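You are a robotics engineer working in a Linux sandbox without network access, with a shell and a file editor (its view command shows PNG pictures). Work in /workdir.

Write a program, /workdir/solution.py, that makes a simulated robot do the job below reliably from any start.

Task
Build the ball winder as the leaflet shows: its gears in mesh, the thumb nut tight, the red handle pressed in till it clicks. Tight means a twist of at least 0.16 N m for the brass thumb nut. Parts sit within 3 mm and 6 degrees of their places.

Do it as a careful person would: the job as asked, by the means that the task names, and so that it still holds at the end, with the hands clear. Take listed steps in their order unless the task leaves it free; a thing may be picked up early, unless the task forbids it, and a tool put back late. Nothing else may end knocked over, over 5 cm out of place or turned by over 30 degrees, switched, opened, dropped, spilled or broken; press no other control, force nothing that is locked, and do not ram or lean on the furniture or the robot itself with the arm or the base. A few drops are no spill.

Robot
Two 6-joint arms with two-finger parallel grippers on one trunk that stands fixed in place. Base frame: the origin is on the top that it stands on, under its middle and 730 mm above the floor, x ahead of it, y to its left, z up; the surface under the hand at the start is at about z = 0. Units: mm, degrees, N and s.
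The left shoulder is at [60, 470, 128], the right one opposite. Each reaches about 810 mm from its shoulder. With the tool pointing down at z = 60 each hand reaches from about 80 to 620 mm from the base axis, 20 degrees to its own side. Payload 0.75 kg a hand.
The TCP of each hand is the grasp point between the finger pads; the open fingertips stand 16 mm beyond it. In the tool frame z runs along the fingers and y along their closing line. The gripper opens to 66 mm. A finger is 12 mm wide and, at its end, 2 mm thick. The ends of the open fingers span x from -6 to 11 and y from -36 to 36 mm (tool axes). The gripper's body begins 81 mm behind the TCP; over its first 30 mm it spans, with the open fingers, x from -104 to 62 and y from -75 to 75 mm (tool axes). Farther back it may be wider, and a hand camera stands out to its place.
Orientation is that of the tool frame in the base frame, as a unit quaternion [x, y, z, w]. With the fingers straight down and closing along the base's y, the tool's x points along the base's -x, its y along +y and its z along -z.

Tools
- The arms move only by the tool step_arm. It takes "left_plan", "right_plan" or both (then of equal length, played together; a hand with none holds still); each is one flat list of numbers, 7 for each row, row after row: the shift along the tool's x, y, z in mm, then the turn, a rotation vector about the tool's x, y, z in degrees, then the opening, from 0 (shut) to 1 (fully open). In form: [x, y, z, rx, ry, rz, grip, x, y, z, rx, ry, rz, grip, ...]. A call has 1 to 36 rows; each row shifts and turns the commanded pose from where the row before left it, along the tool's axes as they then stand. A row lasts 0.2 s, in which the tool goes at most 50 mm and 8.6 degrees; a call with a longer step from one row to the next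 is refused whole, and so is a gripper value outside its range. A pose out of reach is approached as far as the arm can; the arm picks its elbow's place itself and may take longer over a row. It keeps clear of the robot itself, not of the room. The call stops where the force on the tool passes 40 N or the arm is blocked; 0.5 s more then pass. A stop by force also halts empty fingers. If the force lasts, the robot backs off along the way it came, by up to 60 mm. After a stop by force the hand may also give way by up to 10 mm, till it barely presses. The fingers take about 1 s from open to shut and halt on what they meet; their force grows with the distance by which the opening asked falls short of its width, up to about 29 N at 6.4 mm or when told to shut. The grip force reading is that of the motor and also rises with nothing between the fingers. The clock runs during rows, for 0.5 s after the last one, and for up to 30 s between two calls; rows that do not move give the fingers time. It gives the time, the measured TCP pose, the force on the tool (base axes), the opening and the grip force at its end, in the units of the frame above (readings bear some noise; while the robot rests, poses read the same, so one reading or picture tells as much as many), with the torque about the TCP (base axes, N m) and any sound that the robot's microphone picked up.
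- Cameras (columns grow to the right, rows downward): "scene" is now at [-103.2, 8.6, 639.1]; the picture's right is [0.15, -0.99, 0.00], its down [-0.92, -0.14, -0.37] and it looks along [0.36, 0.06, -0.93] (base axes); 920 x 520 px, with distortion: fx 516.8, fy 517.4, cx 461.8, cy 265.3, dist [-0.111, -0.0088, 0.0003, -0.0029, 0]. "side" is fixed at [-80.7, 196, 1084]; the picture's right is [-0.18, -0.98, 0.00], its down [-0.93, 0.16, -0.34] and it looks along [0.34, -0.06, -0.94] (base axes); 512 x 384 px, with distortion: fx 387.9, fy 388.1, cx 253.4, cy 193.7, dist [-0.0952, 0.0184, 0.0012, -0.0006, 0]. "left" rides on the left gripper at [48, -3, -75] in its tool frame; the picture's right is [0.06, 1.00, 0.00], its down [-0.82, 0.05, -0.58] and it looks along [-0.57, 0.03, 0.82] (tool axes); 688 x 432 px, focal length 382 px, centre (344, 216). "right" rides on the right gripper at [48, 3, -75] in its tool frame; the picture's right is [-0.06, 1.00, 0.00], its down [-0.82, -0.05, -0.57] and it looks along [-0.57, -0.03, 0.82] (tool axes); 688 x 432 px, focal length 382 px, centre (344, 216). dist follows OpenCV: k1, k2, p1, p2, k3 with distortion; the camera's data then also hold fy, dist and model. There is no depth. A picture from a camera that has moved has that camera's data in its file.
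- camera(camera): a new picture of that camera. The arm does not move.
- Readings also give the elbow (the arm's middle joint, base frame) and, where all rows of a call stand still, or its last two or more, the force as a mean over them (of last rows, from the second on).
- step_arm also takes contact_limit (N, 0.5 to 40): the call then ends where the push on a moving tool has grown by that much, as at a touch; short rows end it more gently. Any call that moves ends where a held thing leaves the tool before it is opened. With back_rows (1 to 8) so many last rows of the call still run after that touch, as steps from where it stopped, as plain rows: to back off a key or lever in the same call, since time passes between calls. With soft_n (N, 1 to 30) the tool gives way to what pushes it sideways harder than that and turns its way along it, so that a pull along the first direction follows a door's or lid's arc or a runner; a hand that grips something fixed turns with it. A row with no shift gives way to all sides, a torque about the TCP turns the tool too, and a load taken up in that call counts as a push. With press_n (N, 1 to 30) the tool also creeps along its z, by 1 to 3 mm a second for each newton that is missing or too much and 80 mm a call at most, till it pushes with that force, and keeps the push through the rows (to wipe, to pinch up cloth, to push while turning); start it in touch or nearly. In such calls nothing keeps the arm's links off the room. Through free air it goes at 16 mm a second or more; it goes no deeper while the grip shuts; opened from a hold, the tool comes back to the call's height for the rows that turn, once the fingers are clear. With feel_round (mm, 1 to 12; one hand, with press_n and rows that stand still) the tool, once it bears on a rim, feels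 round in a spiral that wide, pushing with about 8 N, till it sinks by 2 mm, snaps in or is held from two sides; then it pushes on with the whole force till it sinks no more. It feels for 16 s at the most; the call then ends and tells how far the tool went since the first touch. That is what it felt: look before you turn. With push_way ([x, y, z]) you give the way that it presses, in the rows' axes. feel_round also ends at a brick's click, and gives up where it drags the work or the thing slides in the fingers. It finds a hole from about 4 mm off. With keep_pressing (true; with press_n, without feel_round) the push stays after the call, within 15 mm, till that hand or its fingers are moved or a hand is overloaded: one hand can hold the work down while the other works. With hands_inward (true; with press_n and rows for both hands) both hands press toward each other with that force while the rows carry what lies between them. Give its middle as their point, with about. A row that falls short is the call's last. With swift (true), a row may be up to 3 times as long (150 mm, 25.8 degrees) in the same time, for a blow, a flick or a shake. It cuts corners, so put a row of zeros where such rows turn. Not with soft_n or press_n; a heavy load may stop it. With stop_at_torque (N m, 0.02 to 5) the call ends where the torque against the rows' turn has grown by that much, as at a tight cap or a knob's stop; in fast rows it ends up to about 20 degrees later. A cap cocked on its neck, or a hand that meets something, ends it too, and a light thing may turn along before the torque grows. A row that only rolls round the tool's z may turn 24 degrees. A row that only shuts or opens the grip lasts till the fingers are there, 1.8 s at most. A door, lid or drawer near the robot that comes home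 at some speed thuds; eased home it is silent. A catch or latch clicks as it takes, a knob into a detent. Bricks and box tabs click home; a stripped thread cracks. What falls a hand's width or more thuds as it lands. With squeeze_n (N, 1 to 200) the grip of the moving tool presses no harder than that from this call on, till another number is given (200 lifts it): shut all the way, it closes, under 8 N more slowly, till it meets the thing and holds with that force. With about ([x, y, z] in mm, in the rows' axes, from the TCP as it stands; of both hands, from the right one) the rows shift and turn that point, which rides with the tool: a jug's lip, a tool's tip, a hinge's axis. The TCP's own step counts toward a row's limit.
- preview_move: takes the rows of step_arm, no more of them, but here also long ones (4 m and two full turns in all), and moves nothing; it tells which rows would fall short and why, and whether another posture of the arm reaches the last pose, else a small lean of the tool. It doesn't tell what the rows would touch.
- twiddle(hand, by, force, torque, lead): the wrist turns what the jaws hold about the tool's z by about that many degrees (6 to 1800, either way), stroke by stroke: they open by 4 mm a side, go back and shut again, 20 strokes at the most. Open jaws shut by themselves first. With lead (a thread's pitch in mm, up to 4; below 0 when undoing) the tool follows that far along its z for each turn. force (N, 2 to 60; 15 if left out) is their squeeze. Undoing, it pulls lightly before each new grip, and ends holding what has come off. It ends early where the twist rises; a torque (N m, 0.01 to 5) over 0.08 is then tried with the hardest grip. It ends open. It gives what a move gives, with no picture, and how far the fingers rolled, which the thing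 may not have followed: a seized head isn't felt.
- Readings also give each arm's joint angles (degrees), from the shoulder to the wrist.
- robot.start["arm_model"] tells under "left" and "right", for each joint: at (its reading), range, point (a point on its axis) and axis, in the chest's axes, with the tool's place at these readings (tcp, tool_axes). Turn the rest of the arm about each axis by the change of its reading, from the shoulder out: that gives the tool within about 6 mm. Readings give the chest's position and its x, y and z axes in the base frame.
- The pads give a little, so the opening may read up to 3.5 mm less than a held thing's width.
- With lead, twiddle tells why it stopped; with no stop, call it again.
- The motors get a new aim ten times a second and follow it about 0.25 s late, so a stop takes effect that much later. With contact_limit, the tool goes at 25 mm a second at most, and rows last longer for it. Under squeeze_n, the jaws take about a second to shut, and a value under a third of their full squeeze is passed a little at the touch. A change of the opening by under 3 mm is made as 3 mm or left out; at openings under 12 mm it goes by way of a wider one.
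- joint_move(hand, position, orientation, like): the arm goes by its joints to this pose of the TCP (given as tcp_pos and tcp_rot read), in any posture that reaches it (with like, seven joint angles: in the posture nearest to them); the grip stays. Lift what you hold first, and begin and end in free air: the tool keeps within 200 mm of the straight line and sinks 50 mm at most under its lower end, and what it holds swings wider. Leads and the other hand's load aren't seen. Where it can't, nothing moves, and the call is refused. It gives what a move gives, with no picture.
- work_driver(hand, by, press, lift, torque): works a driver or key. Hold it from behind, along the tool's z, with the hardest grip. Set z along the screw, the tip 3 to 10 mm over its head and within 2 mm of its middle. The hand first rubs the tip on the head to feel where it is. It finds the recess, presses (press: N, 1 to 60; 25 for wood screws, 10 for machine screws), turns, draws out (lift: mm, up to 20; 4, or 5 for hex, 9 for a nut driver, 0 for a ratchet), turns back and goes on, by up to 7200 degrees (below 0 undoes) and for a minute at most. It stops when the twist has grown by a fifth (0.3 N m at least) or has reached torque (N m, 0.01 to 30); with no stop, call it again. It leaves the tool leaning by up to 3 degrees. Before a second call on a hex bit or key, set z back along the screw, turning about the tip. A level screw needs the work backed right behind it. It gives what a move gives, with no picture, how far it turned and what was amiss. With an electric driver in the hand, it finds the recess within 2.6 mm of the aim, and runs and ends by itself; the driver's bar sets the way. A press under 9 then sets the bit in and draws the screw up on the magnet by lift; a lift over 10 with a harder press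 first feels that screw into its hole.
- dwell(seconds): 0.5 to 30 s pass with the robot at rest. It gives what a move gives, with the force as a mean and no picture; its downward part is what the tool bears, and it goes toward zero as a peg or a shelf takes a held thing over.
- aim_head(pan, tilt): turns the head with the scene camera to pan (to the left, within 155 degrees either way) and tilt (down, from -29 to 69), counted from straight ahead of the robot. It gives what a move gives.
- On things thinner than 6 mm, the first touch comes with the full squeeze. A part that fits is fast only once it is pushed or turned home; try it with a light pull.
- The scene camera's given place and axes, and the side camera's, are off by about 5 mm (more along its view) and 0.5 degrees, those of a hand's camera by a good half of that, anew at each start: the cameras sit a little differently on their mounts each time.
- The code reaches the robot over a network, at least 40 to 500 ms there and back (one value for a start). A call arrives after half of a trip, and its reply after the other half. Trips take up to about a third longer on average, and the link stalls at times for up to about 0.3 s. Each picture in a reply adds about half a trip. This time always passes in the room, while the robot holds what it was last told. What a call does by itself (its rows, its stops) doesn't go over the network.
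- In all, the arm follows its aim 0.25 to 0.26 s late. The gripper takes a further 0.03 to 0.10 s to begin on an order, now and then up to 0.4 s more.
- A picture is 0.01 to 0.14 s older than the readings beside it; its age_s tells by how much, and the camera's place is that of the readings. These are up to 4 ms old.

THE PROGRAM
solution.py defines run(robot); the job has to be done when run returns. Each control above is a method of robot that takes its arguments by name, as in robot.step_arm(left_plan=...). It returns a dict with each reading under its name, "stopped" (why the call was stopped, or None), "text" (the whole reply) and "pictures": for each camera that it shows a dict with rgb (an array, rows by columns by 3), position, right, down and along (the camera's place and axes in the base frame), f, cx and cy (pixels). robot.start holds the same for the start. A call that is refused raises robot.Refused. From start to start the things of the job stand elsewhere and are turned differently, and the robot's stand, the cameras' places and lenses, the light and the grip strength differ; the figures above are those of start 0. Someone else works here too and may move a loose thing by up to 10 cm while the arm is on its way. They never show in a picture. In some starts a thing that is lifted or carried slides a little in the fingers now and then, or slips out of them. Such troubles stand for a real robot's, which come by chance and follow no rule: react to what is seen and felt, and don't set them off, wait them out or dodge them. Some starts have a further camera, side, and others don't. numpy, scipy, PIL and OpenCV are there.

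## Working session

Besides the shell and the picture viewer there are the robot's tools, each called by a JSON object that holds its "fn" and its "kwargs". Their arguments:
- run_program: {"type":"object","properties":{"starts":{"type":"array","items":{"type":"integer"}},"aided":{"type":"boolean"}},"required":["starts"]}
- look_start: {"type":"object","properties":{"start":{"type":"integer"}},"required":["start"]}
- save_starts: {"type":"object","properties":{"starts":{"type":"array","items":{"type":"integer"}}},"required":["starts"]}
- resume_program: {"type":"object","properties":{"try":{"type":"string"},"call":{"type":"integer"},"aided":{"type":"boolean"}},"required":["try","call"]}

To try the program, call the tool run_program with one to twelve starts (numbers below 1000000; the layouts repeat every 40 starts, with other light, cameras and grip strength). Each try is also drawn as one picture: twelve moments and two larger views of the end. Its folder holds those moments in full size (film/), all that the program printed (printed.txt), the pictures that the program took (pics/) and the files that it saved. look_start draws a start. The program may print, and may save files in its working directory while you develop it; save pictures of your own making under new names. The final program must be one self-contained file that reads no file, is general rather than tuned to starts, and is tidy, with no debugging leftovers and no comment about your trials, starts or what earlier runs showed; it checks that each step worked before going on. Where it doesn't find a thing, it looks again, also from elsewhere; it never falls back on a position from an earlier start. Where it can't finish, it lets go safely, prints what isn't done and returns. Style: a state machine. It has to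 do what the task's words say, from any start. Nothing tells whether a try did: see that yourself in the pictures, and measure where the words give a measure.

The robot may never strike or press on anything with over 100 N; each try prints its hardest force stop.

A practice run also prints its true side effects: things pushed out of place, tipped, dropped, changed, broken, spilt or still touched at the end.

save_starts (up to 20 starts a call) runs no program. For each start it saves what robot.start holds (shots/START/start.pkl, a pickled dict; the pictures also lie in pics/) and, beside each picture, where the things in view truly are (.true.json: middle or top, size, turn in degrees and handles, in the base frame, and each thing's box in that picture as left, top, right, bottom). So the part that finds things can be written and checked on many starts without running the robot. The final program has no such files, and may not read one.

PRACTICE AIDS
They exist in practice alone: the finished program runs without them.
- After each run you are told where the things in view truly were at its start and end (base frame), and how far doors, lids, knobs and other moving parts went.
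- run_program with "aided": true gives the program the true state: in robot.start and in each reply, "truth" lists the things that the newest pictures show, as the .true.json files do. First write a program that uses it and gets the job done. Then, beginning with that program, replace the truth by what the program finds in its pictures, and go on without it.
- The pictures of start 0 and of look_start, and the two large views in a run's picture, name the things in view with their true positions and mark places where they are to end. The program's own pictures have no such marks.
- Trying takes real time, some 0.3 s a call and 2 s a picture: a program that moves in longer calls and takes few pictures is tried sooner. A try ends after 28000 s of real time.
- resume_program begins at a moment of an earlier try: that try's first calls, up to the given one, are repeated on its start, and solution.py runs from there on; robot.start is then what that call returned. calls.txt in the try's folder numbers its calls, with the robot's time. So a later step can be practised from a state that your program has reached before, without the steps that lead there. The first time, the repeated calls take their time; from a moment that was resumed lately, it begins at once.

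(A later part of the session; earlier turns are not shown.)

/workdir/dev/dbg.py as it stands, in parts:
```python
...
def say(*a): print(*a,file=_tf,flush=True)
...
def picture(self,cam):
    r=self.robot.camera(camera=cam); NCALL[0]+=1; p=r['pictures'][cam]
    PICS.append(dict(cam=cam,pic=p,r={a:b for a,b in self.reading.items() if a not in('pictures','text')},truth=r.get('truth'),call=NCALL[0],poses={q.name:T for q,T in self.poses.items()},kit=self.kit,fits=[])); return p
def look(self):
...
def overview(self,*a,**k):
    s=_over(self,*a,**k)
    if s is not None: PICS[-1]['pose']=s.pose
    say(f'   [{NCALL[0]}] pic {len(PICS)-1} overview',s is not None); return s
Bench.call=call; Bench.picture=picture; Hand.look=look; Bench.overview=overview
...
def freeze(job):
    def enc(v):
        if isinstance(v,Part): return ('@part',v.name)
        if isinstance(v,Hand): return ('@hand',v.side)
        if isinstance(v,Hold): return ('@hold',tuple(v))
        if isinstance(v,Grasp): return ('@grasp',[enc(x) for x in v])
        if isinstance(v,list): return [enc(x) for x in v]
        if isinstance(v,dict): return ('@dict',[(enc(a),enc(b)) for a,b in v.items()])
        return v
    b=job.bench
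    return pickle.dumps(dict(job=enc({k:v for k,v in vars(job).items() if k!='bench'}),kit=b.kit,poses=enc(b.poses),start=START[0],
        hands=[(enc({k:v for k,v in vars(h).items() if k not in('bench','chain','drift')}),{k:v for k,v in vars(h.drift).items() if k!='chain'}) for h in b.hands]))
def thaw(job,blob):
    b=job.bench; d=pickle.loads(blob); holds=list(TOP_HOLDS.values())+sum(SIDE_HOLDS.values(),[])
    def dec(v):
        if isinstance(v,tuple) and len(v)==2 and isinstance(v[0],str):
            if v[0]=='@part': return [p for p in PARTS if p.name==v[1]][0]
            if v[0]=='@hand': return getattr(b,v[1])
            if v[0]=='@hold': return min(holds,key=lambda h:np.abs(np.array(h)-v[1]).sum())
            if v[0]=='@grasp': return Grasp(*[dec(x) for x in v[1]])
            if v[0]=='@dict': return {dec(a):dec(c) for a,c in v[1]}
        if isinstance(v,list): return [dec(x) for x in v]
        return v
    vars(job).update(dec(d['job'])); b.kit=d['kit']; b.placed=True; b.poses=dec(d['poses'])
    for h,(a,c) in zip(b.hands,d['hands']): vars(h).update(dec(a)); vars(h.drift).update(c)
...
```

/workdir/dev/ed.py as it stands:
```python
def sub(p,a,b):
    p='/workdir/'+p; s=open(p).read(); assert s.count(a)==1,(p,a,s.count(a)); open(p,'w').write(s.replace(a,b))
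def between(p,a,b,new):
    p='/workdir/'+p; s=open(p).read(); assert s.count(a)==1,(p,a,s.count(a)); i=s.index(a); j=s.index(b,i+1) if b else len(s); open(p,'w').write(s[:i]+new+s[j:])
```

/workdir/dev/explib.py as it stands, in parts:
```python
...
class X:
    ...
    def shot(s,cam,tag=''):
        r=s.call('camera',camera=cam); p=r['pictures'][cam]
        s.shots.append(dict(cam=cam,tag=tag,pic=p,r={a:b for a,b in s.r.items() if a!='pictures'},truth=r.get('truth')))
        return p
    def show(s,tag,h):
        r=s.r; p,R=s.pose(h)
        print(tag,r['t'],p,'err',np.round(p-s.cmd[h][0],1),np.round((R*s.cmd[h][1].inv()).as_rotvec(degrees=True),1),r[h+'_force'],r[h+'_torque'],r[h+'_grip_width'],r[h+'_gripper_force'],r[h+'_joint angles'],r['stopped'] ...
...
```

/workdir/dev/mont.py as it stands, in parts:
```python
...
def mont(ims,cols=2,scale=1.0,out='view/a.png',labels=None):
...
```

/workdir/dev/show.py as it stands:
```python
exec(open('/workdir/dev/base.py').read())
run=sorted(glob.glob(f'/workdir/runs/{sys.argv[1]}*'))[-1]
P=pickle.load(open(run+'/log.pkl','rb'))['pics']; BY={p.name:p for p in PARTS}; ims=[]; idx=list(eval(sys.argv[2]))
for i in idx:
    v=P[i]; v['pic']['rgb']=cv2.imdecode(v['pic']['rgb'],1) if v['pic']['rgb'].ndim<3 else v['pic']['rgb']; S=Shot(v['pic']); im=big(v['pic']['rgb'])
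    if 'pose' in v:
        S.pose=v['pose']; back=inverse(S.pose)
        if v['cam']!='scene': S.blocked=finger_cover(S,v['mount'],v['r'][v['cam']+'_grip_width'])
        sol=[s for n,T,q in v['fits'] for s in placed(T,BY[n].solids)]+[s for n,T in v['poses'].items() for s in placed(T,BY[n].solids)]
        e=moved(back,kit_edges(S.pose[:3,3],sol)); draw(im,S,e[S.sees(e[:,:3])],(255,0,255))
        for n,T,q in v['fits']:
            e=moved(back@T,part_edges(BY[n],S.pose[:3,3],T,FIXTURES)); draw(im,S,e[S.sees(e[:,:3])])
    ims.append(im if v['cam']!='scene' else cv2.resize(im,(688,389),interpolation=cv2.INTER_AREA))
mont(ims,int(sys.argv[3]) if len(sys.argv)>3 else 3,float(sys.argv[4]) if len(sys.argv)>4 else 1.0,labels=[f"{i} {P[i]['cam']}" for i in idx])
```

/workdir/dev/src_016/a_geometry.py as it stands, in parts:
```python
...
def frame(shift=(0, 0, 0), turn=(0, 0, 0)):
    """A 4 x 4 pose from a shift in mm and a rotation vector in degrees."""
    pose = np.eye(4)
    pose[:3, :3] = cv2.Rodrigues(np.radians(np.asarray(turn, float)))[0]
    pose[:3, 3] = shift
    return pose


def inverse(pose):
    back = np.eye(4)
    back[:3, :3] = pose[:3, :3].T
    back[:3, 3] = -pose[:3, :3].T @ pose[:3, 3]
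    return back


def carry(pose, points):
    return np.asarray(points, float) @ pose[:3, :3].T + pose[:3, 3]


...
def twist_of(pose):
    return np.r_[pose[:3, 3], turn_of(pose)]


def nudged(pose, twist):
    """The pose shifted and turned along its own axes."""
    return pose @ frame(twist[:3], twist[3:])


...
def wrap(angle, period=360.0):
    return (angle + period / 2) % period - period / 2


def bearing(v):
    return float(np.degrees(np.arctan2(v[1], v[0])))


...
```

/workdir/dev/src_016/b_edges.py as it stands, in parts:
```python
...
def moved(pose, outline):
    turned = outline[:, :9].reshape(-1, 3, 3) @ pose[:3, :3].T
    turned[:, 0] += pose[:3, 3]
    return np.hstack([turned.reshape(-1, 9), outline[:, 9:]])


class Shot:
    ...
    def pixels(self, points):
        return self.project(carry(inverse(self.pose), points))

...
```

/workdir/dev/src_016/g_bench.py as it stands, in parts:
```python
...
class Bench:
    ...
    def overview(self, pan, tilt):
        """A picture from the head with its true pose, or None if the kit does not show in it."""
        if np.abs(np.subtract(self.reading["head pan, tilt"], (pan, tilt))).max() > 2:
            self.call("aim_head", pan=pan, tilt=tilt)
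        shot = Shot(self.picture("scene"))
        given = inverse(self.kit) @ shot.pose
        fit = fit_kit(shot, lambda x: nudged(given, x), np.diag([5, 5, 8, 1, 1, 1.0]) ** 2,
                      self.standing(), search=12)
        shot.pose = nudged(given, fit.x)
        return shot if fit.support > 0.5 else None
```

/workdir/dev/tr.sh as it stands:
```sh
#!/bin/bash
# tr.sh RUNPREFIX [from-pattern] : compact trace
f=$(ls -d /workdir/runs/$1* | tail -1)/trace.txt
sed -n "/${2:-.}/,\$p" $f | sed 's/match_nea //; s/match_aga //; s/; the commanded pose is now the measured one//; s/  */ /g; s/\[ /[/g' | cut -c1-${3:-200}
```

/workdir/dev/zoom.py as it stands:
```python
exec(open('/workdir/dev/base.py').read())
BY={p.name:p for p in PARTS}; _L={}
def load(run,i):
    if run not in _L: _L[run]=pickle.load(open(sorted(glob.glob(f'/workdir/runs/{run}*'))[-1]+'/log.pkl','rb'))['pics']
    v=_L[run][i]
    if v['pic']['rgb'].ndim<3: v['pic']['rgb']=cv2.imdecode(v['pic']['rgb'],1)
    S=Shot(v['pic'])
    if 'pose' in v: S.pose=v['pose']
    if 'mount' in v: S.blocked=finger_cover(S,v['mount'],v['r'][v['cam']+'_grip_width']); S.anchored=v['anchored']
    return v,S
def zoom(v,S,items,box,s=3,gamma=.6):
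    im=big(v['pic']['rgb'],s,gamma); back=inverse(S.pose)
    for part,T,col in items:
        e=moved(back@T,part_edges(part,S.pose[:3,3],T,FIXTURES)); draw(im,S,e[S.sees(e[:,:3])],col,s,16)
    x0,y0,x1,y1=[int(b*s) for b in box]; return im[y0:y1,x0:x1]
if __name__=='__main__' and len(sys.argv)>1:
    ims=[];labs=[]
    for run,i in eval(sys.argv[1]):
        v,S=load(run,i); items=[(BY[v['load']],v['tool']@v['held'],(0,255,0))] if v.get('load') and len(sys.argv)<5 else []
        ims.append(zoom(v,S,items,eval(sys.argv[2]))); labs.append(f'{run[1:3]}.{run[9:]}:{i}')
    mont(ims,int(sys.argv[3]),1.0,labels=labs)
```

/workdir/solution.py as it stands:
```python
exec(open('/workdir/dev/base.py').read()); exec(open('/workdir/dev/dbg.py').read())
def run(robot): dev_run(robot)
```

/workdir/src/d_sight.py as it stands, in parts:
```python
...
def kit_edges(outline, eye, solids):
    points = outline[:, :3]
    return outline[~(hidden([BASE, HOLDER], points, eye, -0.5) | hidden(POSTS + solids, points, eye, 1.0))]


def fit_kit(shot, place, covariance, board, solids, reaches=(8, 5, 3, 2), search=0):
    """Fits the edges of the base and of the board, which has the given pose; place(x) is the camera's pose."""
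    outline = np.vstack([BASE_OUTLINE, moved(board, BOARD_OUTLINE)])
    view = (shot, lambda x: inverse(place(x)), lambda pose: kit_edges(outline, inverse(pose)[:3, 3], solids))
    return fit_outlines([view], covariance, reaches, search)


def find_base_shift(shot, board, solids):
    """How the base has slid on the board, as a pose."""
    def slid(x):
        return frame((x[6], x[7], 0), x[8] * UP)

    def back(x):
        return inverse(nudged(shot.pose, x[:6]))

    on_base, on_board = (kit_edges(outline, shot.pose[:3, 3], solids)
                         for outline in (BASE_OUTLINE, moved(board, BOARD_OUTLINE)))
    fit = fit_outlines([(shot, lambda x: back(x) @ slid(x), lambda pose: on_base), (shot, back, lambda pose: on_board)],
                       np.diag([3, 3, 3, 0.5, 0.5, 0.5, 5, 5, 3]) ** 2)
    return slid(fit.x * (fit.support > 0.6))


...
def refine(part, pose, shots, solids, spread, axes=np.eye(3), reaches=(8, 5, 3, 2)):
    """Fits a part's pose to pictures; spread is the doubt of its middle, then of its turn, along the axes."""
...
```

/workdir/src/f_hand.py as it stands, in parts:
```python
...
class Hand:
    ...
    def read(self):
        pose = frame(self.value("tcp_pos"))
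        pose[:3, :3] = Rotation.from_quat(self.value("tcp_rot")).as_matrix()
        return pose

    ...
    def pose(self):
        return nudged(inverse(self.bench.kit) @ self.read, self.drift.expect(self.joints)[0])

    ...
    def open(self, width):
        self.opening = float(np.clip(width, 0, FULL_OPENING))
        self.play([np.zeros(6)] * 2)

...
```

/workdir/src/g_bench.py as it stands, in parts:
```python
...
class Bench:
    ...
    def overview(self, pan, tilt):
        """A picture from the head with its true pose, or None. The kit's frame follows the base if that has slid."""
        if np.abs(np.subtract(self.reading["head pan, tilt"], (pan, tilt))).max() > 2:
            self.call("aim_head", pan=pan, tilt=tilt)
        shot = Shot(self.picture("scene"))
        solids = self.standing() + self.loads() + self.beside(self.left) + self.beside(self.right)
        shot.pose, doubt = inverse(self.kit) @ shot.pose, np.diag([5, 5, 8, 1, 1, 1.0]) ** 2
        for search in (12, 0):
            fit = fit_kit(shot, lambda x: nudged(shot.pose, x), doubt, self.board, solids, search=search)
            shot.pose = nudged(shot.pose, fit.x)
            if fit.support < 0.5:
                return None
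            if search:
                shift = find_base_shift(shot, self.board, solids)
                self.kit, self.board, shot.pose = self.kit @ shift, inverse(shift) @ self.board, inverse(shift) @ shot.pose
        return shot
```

```bash
cd /workdir && python - <<'E'
exec(open('dev/ed.py').read())
sub('src/d_sight.py','''def find_base_shift(shot, board, solids):
    """How the base has slid on the board, as a pose."""''','''def fit_slide(shot, board, solids):
    """How the base has slid on the board, and the camera's pose that goes with it."""''')
sub('src/d_sight.py','    return slid(fit.x * (fit.support > 0.6))\n','    x = fit.x * (fit.support > 0.6)\n    return slid(x), inverse(back(x))\n')
between('src/g_bench.py','        shot.pose, doubt = inverse',None,'''        given = inverse(self.kit) @ shot.pose
        fit = fit_kit(shot, lambda x: nudged(given, x), np.diag([5, 5, 8, 1, 1, 1.0]) ** 2, self.board, solids, search=12)
        if fit.support < 0.5:
            return None
        shot.pose = nudged(given, fit.x)
        slid, camera = fit_slide(shot, self.board, solids)
        self.kit, self.board, shot.pose = self.kit @ slid, inverse(slid) @ self.board, inverse(slid) @ camera
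        return shot
''')
sub('dev/show.py','kit_edges(S.pose[:3,3],sol)','kit_edges(np.vstack([BASE_OUTLINE,moved(v.get("board",np.eye(4)),BOARD_OUTLINE)]),S.pose[:3,3],sol)')
sub('dev/dbg.py','kit=self.kit,fits=[]','kit=self.kit,board=self.board,fits=[]')
sub('dev/dbg.py',"if s is not None: PICS[-1]['pose']=s.pose\n    say(f'   [{NCALL[0]}] pic {len(PICS)-1} overview',s is not None)","if s is not None: PICS[-1].update(pose=s.pose,board=self.board)\n    say(f'   [{NCALL[0]}] pic {len(PICS)-1} overview',s is not None,twist_of(inverse(self.board))[[0,1,5]].round(1))")
sub('dev/dbg.py','kit=b.kit,poses','kit=b.kit,board=b.board,poses')
sub('dev/dbg.py',"b.kit=d['kit'];","b.kit=d['kit']; b.board=d.get('board',np.eye(4));")
E
cat > dev/t7.py <<'E'
import sys; A=sys.argv[1:]; sys.argv=sys.argv[:1]
exec(open('/workdir/dev/zoom.py').read())
ims=[];labs=[]
for run,i in (('016_start3',83),('016_start1',73),('016_start4',100),('016_start3',71),('016_start3',72),('016_start1',67),('016_start4',94),('015_start0',84)):
    v,S=load(run,i); T=v['fits'][0][1]; T=frame(T[:3,3]*(1,1,0)+(0,0,21 if T[1,3]<200 else 11))
    r=[refine(GUIDE,T@frame(turn=a*UP),[S],FIXTURES,(.7,.7,.7,.7,.7,3),np.eye(3),(4,3,2)) for a in range(-40,41,8)]
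    print(run,i,' '.join(f'{wrap(bearing(s.pose[:3,0]),180):.0f}:{s.quality:.2f}/{s.count:.0f}' for s in r))
    b=max(r,key=lambda s:s.quality*s.count); u,w=S.pixels(carry(T,(0,0,70)))
    ims.append(zoom(v,S,[(GUIDE,b.pose,(0,255,0))],(u-40,max(w-70,0),u+40,max(w-70,0)+190),3)); labs.append(f'{run[2]}{run[-1]}:{i}')
mont(ims,8,1.0,labels=labs)
E
python dev/t7.py
```

```text
016_start3 83 -40:0.53/73 -33:0.46/66 -19:0.50/73 -16:0.52/74 -5:0.49/104 0:0.43/90 14:0.59/125 18:0.68/121 18:0.70/124 31:0.51/74 43:0.48/69
016_start1 73 -42:0.47/66 -31:0.49/69 -23:0.50/73 -16:0.57/81 -7:0.68/123 -0:0.77/167 2:0.66/143 19:0.53/116 20:0.54/118 31:0.55/78 37:0.53/76
016_start4 100 -41:0.48/68 -32:0.46/66 -24:0.47/68 -15:0.56/80 -3:0.60/121 1:0.68/146 3:0.65/137 17:0.54/112 24:0.44/94 32:0.48/75 38:0.55/81
016_start3 71 -39:0.57/74 -32:0.46/62 -24:0.48/69 -14:0.56/81 0:0.70/151 1:0.74/157 2:0.71/153 12:0.51/108 24:0.43/84 32:0.46/67 40:0.53/77
016_start3 72 -40:0.42/51 -34:0.43/55 -23:0.43/58 -17:0.41/58 -6:0.38/66 -0:0.64/138 4:0.59/125 13:0.45/84 24:0.45/63 32:0.41/54 40:0.42/55
016_start1 67 -41:0.54/70 -33:0.56/77 -25:0.56/80 -11:0.56/81 -5:0.64/90 1:0.75/159 1:0.72/153 16:0.55/115 24:0.50/106 35:0.53/75 41:0.55/80
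016_start4 94 -38:0.60/76 -36:0.60/75 -28:0.50/65 -14:0.51/72 0:0.72/110 2:0.82/142 7:0.71/152 12:0.59/126 24:0.56/119 30:0.48/81 39:0.50/73
015_start0 84 -43:0.52/73 -31:0.51/73 -22:0.61/90 -16:0.62/87 -0:0.68/144 1:0.70/149 1:0.70/149 18:0.59/129 26:0.60/84 30:0.57/83 44:0.60/84
```

View /workdir/view/a.png

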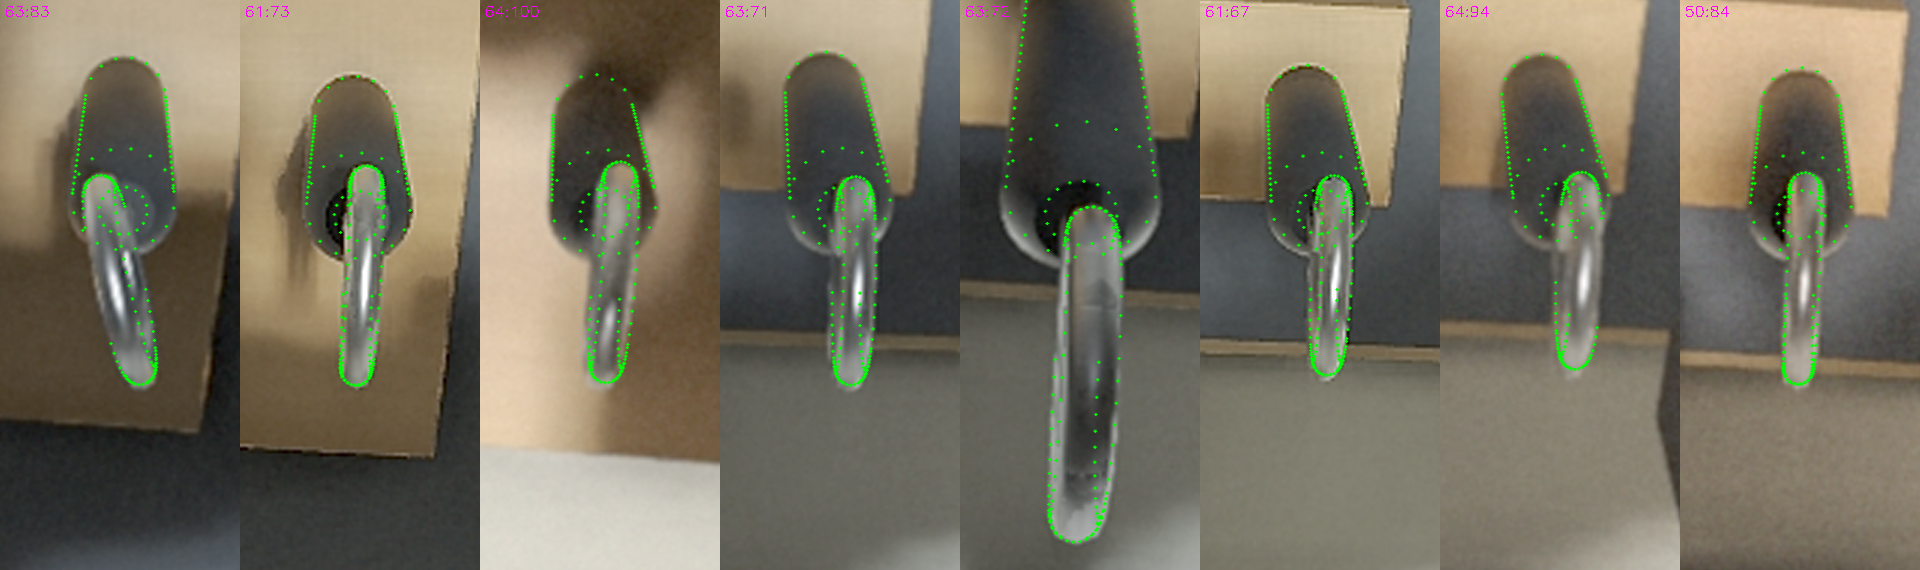

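```bash
cd /workdir && dev/tr.sh 016_start3 "== hand_over \[219" 150 | head -24; python dev/show.py 016_start3 "[58,59,62,63]" 2 1.0
```

```text
== hand_over [219] t=382.7 real=474 handle left
 [221] pic 58 l d=1.4/0.4 at [73. -26.5 177. ] w 10.9
 handle q0.77 [68. -11.1 150.7] tilt 46.1 yaw 32.8
 [223] settle 0x True [0.5 -0.1 -0.1]
 [224] pic 59 r d=1.3/0.3 at [102. -85.1 226.4] w 45.4
 handle q0.30 [71.5 -18.1 152.7] tilt 44.6 yaw 33.6
 SETBACK the right hand does not see the handle
== recover [224] t=396.1 real=489 handle left
 [228] pic 60 l d=0.1/0.0 at [73. -26.6 177. ] w 10.9
 handle q0.79 [68. -11.1 150.8] tilt 46.3 yaw 32.7
== route [228] t=403.8 real=497 handle left
== hand_over [228] t=403.8 real=497 handle left
 [230] pic 61 l d=0.1/0.1 at [67.2 -30.5 179.4] w 10.9
 handle q0.82 [61.8 -15.7 153. ] tilt 45.3 yaw 31.8
 [232] settle 0x True [0.1 -0.6 -0.2]
 [233] pic 62 r d=0.4/0.1 at [95.4 -87.8 229.2] w 44.4
 handle q0.55 [66. -16.9 155.4] tilt 44.6 yaw 31.0
 [234] settle 0x True [-0.5 0.8 0.3]
 [235] pic 63 r d=0.2/0.0 at [91.9 -74. 215.4] w 44.4
 handle q0.58 [65.8 -16.6 155.2] tilt 44.6 yaw 31.2
 [236] settle 0x True [-0.9 -0. 0.1]
 [242] pic 64 r d=0.2/0.1 at [85.2 -60.1 199. ] w 17.2
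 handle q0.66 [65.3 -16.4 154.3] tilt 44.4 yaw 31.5
== route [242] t=425.3 real=519 handle right
```

View /workdir/view/a.png

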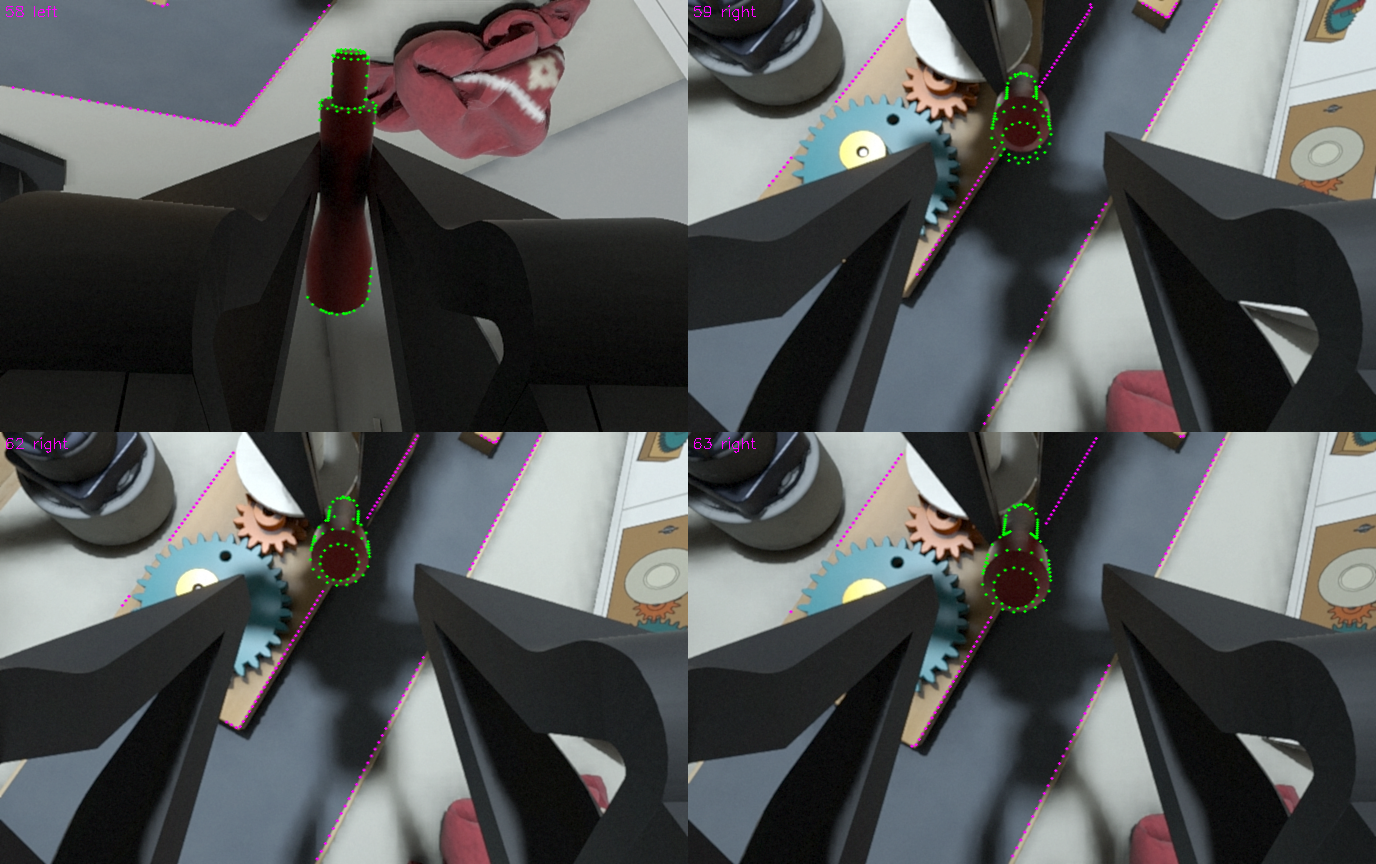

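```bash
cd /workdir; wc -l src/*; cat src/0_head.py src/a_geometry.py src/b_edges.py
```

```text
   17 src/0_head.py
   79 src/a_geometry.py
  217 src/b_edges.py
  173 src/c_things.py
  246 src/d_sight.py
  104 src/e_arm.py
  229 src/f_hand.py
   97 src/g_bench.py
  233 src/h_plans.py
  471 src/i_job.py
 1866 total
"""Builds the ball winder: gear, spindle, crank wheel, thumb nut, handle and yarn guide.

Lengths are in mm and angles in degrees. Poses are 4 x 4 matrices in the kit's frame, whose
origin lies on the table under the middle of the winder's base, with y along the base.
"""
from collections import namedtuple
from contextlib import suppress
from functools import cached_property

import cv2
import numpy as np
from scipy.linalg import block_diag
from scipy.spatial.transform import Rotation

UP = np.array([0.0, 0.0, 1.0])
FULL_OPENING = 66.0
TIGHT_TWIST = 0.16
# ---------------------------------------------------------------- poses

def unit(v):
    v = np.asarray(v, float)
    return v / np.maximum(np.linalg.norm(v, axis=-1, keepdims=True), 1e-12)


def frame(shift=(0, 0, 0), turn=(0, 0, 0)):
    """A 4 x 4 pose from a shift in mm and a rotation vector in degrees."""
    pose = np.eye(4)
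    pose[:3, :3] = cv2.Rodrigues(np.radians(np.asarray(turn, float)))[0]
    pose[:3, 3] = shift
    return pose


def inverse(pose):
    back = np.eye(4)
    back[:3, :3] = pose[:3, :3].T
    back[:3, 3] = -pose[:3, :3].T @ pose[:3, 3]
    return back


def carry(pose, points):
    return np.asarray(points, float) @ pose[:3, :3].T + pose[:3, 3]


def turn_of(pose):
    return Rotation.from_matrix(pose[:3, :3]).as_rotvec(degrees=True)


def twist_of(pose):
    return np.r_[pose[:3, 3], turn_of(pose)]


def nudged(pose, twist):
    """The pose shifted and turned along its own axes."""
    return pose @ frame(twist[:3], twist[3:])


def shifted(pose, shift):
    """The pose shifted along the outer axes."""
    return frame(shift) @ pose


def raised(pose, level):
    """The pose lifted to a level, if it lies below that."""
    return shifted(pose, max(level - pose[2, 3], 0) * UP)


def backed(pose, distance):
    """The pose drawn back along its own z."""
    return pose @ frame(-distance * UP)


def wrap(angle, period=360.0):
    return (angle + period / 2) % period - period / 2


def bearing(v):
    return float(np.degrees(np.arctan2(v[1], v[0])))


def heading(angle):
    return np.array([np.cos(np.radians(angle)), np.sin(np.radians(angle)), 0.0])


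def angle_between(a, b):
    return float(np.degrees(np.arccos(np.clip(unit(a) @ unit(b), -1, 1))))


def swing(a, b):
    """The shortest turn that takes direction a to direction b."""
    return frame(turn=unit(np.cross(a, b)) * angle_between(a, b))


def hand_pose(place, yaw, tilt=0.0, roll=0.0):
    """Fingers down, the hand camera looking towards yaw; tilt lifts its view."""
    return (frame(place, (0, 0, yaw)) @ frame(turn=(0, -tilt, 0))
            @ frame(turn=(roll, 0, 0)) @ np.diag([-1.0, 1, -1, 1]))
# ---------------------------------------------------------------- outlines
# An outline is an array with a row for each sample of an edge: its point, its
# direction, the way out of the face, and the face's colour against what is
# beside it (all zero: any contrast will do).

ANY = (0.0, 0.0, 0.0)
DARK = (-0.58, -0.58, -0.58)
LIGHT = (0.58, 0.58, 0.58)
WARM = (0.62, 0.15, -0.77)
TEAL = (-0.82, 0.38, 0.44)
RED = (0.82, -0.41, -0.41)
ORANGE = (0.72, -0.05, -0.69)
WHITE = (0.1, 0.4, 0.9)


def samples(points, along, out, tone):
    return np.hstack([np.broadcast_to(np.asarray(column, float), np.shape(points))
                      for column in (points, along, out, tone)])


def line(a, b, out, tone, step=4.0):
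    a, b = np.asarray(a, float), np.asarray(b, float)
    count = max(int(np.linalg.norm(b - a) / step), 1)
    share = (np.arange(count)[:, None] + 0.5) / count
    return samples(a + share * (b - a), unit(b - a), out, tone)


def ring(centre, radius, tone, count=24):
    angle = np.arange(count) * 2 * np.pi / count
    out = np.c_[np.cos(angle), np.sin(angle), 0 * angle]
    return samples(np.asarray(centre, float) + radius * out, np.cross(UP, out), out, tone)


def rectangle(half_x, half_y, z, tone, step=4.0):
    corners = np.array([[half_x, half_y, z], [-half_x, half_y, z],
                        [-half_x, -half_y, z], [half_x, -half_y, z]])
    return np.vstack([line(a, b, unit(np.cross(b - a, UP)), tone, step)
                      for a, b in zip(corners, np.roll(corners, -1, 0))])


def flanks(eye, low, high, tone, step=3.0, axis=(0.0, 0.0)):
    """The two outlines of a cone from low to high, each (radius, z), seen from eye."""
    (r0, z0), (r1, z1) = low, high
    foot = np.array([axis[0], axis[1], 0.0])
    eye = eye - foot
    radius = r0 + (r1 - r0) * (eye[2] - z0) / (z1 - z0)
    distance = np.hypot(eye[0], eye[1])
    if abs(radius) > 0.9 * distance:
        return np.zeros((0, 12))
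    spread = np.degrees(np.arccos(radius / distance))
    outs = [heading(bearing(eye) + side * spread) for side in (-1, 1)]
    return np.vstack([line(foot + r0 * out + z0 * UP, foot + r1 * out + z1 * UP, out, tone, step)
                      for out in outs])


def moved(pose, outline):
    turned = outline[:, :9].reshape(-1, 3, 3) @ pose[:3, :3].T
    turned[:, 0] += pose[:3, 3]
    return np.hstack([turned.reshape(-1, 9), outline[:, 9:]])


class Shot:
    """A picture with its lens; `blocked` marks the pixels that the fingers cover."""

    def __init__(self, picture):
        self.rgb = cv2.GaussianBlur(picture["rgb"].astype(np.float32), (0, 0), 0.7)
        self.height, self.width = self.rgb.shape[:2]
        self.focal = np.array([picture["f"], picture.get("fy", picture["f"])], float)
        self.centre = np.array([picture["cx"], picture["cy"]], float) - 0.5
        self.dist = np.asarray(picture.get("dist", np.zeros(5)), float)
        u, _, v = np.linalg.svd(np.c_[picture["right"], picture["down"], picture["along"]])
        self.pose = frame(picture["position"])
        self.pose[:3, :3] = u @ v
        self.blocked = np.zeros((self.height, self.width), np.uint8)
        self.anchored = False

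    def project(self, points):
        """Pixels of points given in the camera's own frame."""
        flat = points[..., :2] / np.maximum(points[..., 2:], 5.0)
        if self.dist.any():
            k1, k2, p1, p2, k3 = self.dist
            x, y = flat[..., 0], flat[..., 1]
            r2 = np.minimum(x * x + y * y, 1.6)
            gain = 1 + r2 * (k1 + r2 * (k2 + r2 * k3))
            flat = np.stack([x * gain + 2 * p1 * x * y + p2 * (r2 + 2 * x * x),
                             y * gain + p1 * (r2 + 2 * y * y) + 2 * p2 * x * y], -1)
        return flat * self.focal + self.centre

    def pixels(self, points):
        return self.project(carry(inverse(self.pose), points))

    def rays(self, pixels):
        flat = (np.asarray(pixels, float).reshape(-1, 1, 2) - self.centre) / self.focal
        flat = cv2.undistortPoints(flat, np.eye(3), self.dist).reshape(-1, 2)
        return np.c_[flat, np.ones(len(flat))] @ self.pose[:3, :3].T

    def on_level(self, pixels, z):
        rays, eye = self.rays(pixels), self.pose[:3, 3]
        return eye + rays * ((z - eye[2]) / np.minimum(rays[:, 2], -0.05))[:, None]

    def sees(self, points, margin=3):
        u, v = np.round(self.project(points)).astype(int).T
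        seen = ((points[:, 2] > 20) & (u >= margin) & (u < self.width - margin)
                & (v >= margin) & (v < self.height - margin))
        seen[seen] = self.blocked[v[seen], u[seen]] == 0
        return seen

    def colours(self, pixels):
        grid = pixels.reshape(len(pixels), -1, 2).astype(np.float32)
        found = cv2.remap(self.rgb, grid, None, cv2.INTER_LINEAR, borderMode=cv2.BORDER_REPLICATE)
        return found.reshape(pixels.shape[:-1] + (3,))

    def across(self, outline):
        """Pixels of an outline (camera frame), with the normals that point out of its faces."""
        at = self.project(outline[:, :3])
        along = unit(self.project(outline[:, :3] + 0.1 * outline[:, 3:6]) - at)
        out = self.project(outline[:, :3] + 0.1 * outline[:, 6:9]) - at
        normal = np.c_[along[:, 1], -along[:, 0]]
        return at, normal * np.where(np.sum(normal * out, 1) < 0, -1, 1)[:, None]

    def contrast(self, outline, reach):
        """How well each offset along the normals shows the edge, and the colour steps there."""
        at, normal = self.across(outline)
        steps = np.arange(-reach - 2, reach + 3)[None, :, None]
        track = at[:, None] + steps * normal[:, None]
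        side = np.c_[-normal[:, 1], normal[:, 0]][:, None]
        colour = sum(self.colours(track + k * side) for k in (-1.3, 0, 1.3)) / 3
        level = np.log(colour + 10)
        rise = level[:, :-2] - level[:, 2:]
        tone = outline[:, None, 9:]
        score = np.where(tone.any(2), np.sum(rise * tone, 2), 0.6 * np.linalg.norm(rise, axis=2))
        return at, normal, score, colour[:, :-2] - colour[:, 2:]

    def seek(self, outline, reach):
        """For each sample: the nearest edge's pixel, the normal, and how clear it is (0 to 1)."""
        at, normal, score, steps = self.contrast(outline, reach)
        rows = np.arange(len(at))
        offsets = np.arange(-reach, reach + 1)
        peaks = (score[:, 1:-1] >= score[:, :-2]) & (score[:, 1:-1] >= score[:, 2:])
        best = np.argmax(score[:, 1:-1] * peaks * np.exp(-0.5 * (offsets / (0.7 * reach)) ** 2), 1) + 1
        clear = np.clip((score[rows, best] - 0.025) / 0.06, 0, 1) * peaks[rows, best - 1]
        slope = np.sum(steps * unit(steps[rows, best])[:, None], 2)
        near = np.clip(best[:, None] + np.arange(-1, 2), 1, 2 * reach + 1)
        best = near[rows, np.argmax(slope[rows[:, None], near], 1)]
        before, top, after = (slope[rows, best + k] for k in (-1, 0, 1))
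        fine = np.clip(0.5 * (after - before) / np.maximum(2 * top - before - after, 1e-3), -0.7, 0.7)
        return at + (best - reach - 1 + fine)[:, None] * normal, normal, clear

    def best_shift(self, outline, reach):
        """The shift in pixels that lays an outline best on the picture's edges, and its score."""
        outline = outline[::1 + len(outline) // 150]
        at, normal = self.across(outline)
        offsets = np.arange(-reach, reach + 1, 1 + reach // 12)
        u = np.clip(np.round(at[:, :1]).astype(int) + offsets, 0, self.width - 1)
        v = np.clip(np.round(at[:, 1:]).astype(int) + offsets, 0, self.height - 1)
        slope = self.slope[v[:, :, None], u[:, None, :]]
        weights = (-outline[:, 9:, None] * normal[:, None, :]).reshape(-1, 6).astype(np.float32)
        votes = np.tanh(np.einsum("nvuk,nk->nvu", slope, weights) / 0.1).mean(0)
        votes = votes * (1 - 0.05 * (offsets[:, None] ** 2 + offsets ** 2) / reach ** 2)
        row, column = np.unravel_index(np.argmax(votes), votes.shape)
        return np.array([offsets[column], offsets[row]], float), float(votes[row, column])

    @cached_property
    def slope(self):
        level = cv2.GaussianBlur(np.log(self.rgb + 10), (0, 0), 1.5)
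        slope = np.stack([cv2.Sobel(level, cv2.CV_32F, 1, 0), cv2.Sobel(level, cv2.CV_32F, 0, 1)], -1) / 4
        slope[self.blocked > 0] = 0
        return slope.reshape(self.height, self.width, 6)


def slopes(function, x, step=0.05):
    """A function's value at x and its Jacobian."""
    value = function(x)
    return value, np.stack([(function(x + step * e) - value) / step for e in np.eye(len(x))], -1)


Fit = namedtuple("Fit", "x covariance support count evidence")


def fit_outlines(views, covariance, reaches=(8, 5, 3, 2), search=0):
    """Finds the parameters x (zero before, with this covariance) that lay outlines on edges.

    A view is (shot, place, outline): place(x) is a thing's pose in the camera's frame, and
    outline(pose) gives its unhidden samples. With search, each view is first slid over the picture.
    """
    prior = np.linalg.inv(covariance)
    x = np.zeros(len(prior))
    for reach in ([0] if search else []) + list(reaches):
        rows, misses, clears = [], [], []
        for shot, place, outline in views:
            pose = place(x)
            own = outline(pose)
            own = own[shot.sees(carry(pose, own[:, :3]))]
            if len(own) < 4:
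                continue
            at, jacobian = slopes(lambda y: shot.project(carry(place(y), own[:, :3])), x)
            if reach:
                target, normal, clear = shot.seek(moved(pose, own), reach)
                rows.append(np.einsum("ni,nik->nk", normal, jacobian))
                misses.append(np.sum((target - at) * normal, 1))
                clears.append(clear)
            else:
                shift, _ = shot.best_shift(moved(pose, own), search)
                rows.append(jacobian.reshape(-1, len(x)))
                misses.append(np.tile(shift, len(own)))
                clears.append(np.full(2 * len(own), 1.0 / len(own)))
        if not rows:
            return Fit(x, np.asarray(covariance), 0.0, 0, np.zeros_like(prior))
        rows, misses, clears = np.vstack(rows), np.concatenate(misses), np.concatenate(clears)
        step = np.zeros(len(x))
        for scale in (max(reach, 1) * np.array([1.0, 0.6, 0.4, 0.3, 0.25]) if reach else [1e3]):
            weight = clears / (1 + ((misses - rows @ step) / scale) ** 2) ** 2 / max(reach / 3, 1) ** 2
            evidence = rows.T @ (rows * weight[:, None])
            step = np.linalg.solve(evidence + prior, rows.T @ (weight * misses) - prior @ x)
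        x = x + step
    count = float(np.sum(clears * (np.abs(misses - rows @ step) < 1.0)))
    return Fit(x, np.linalg.inv(evidence + prior), count / len(clears), count, evidence)
```

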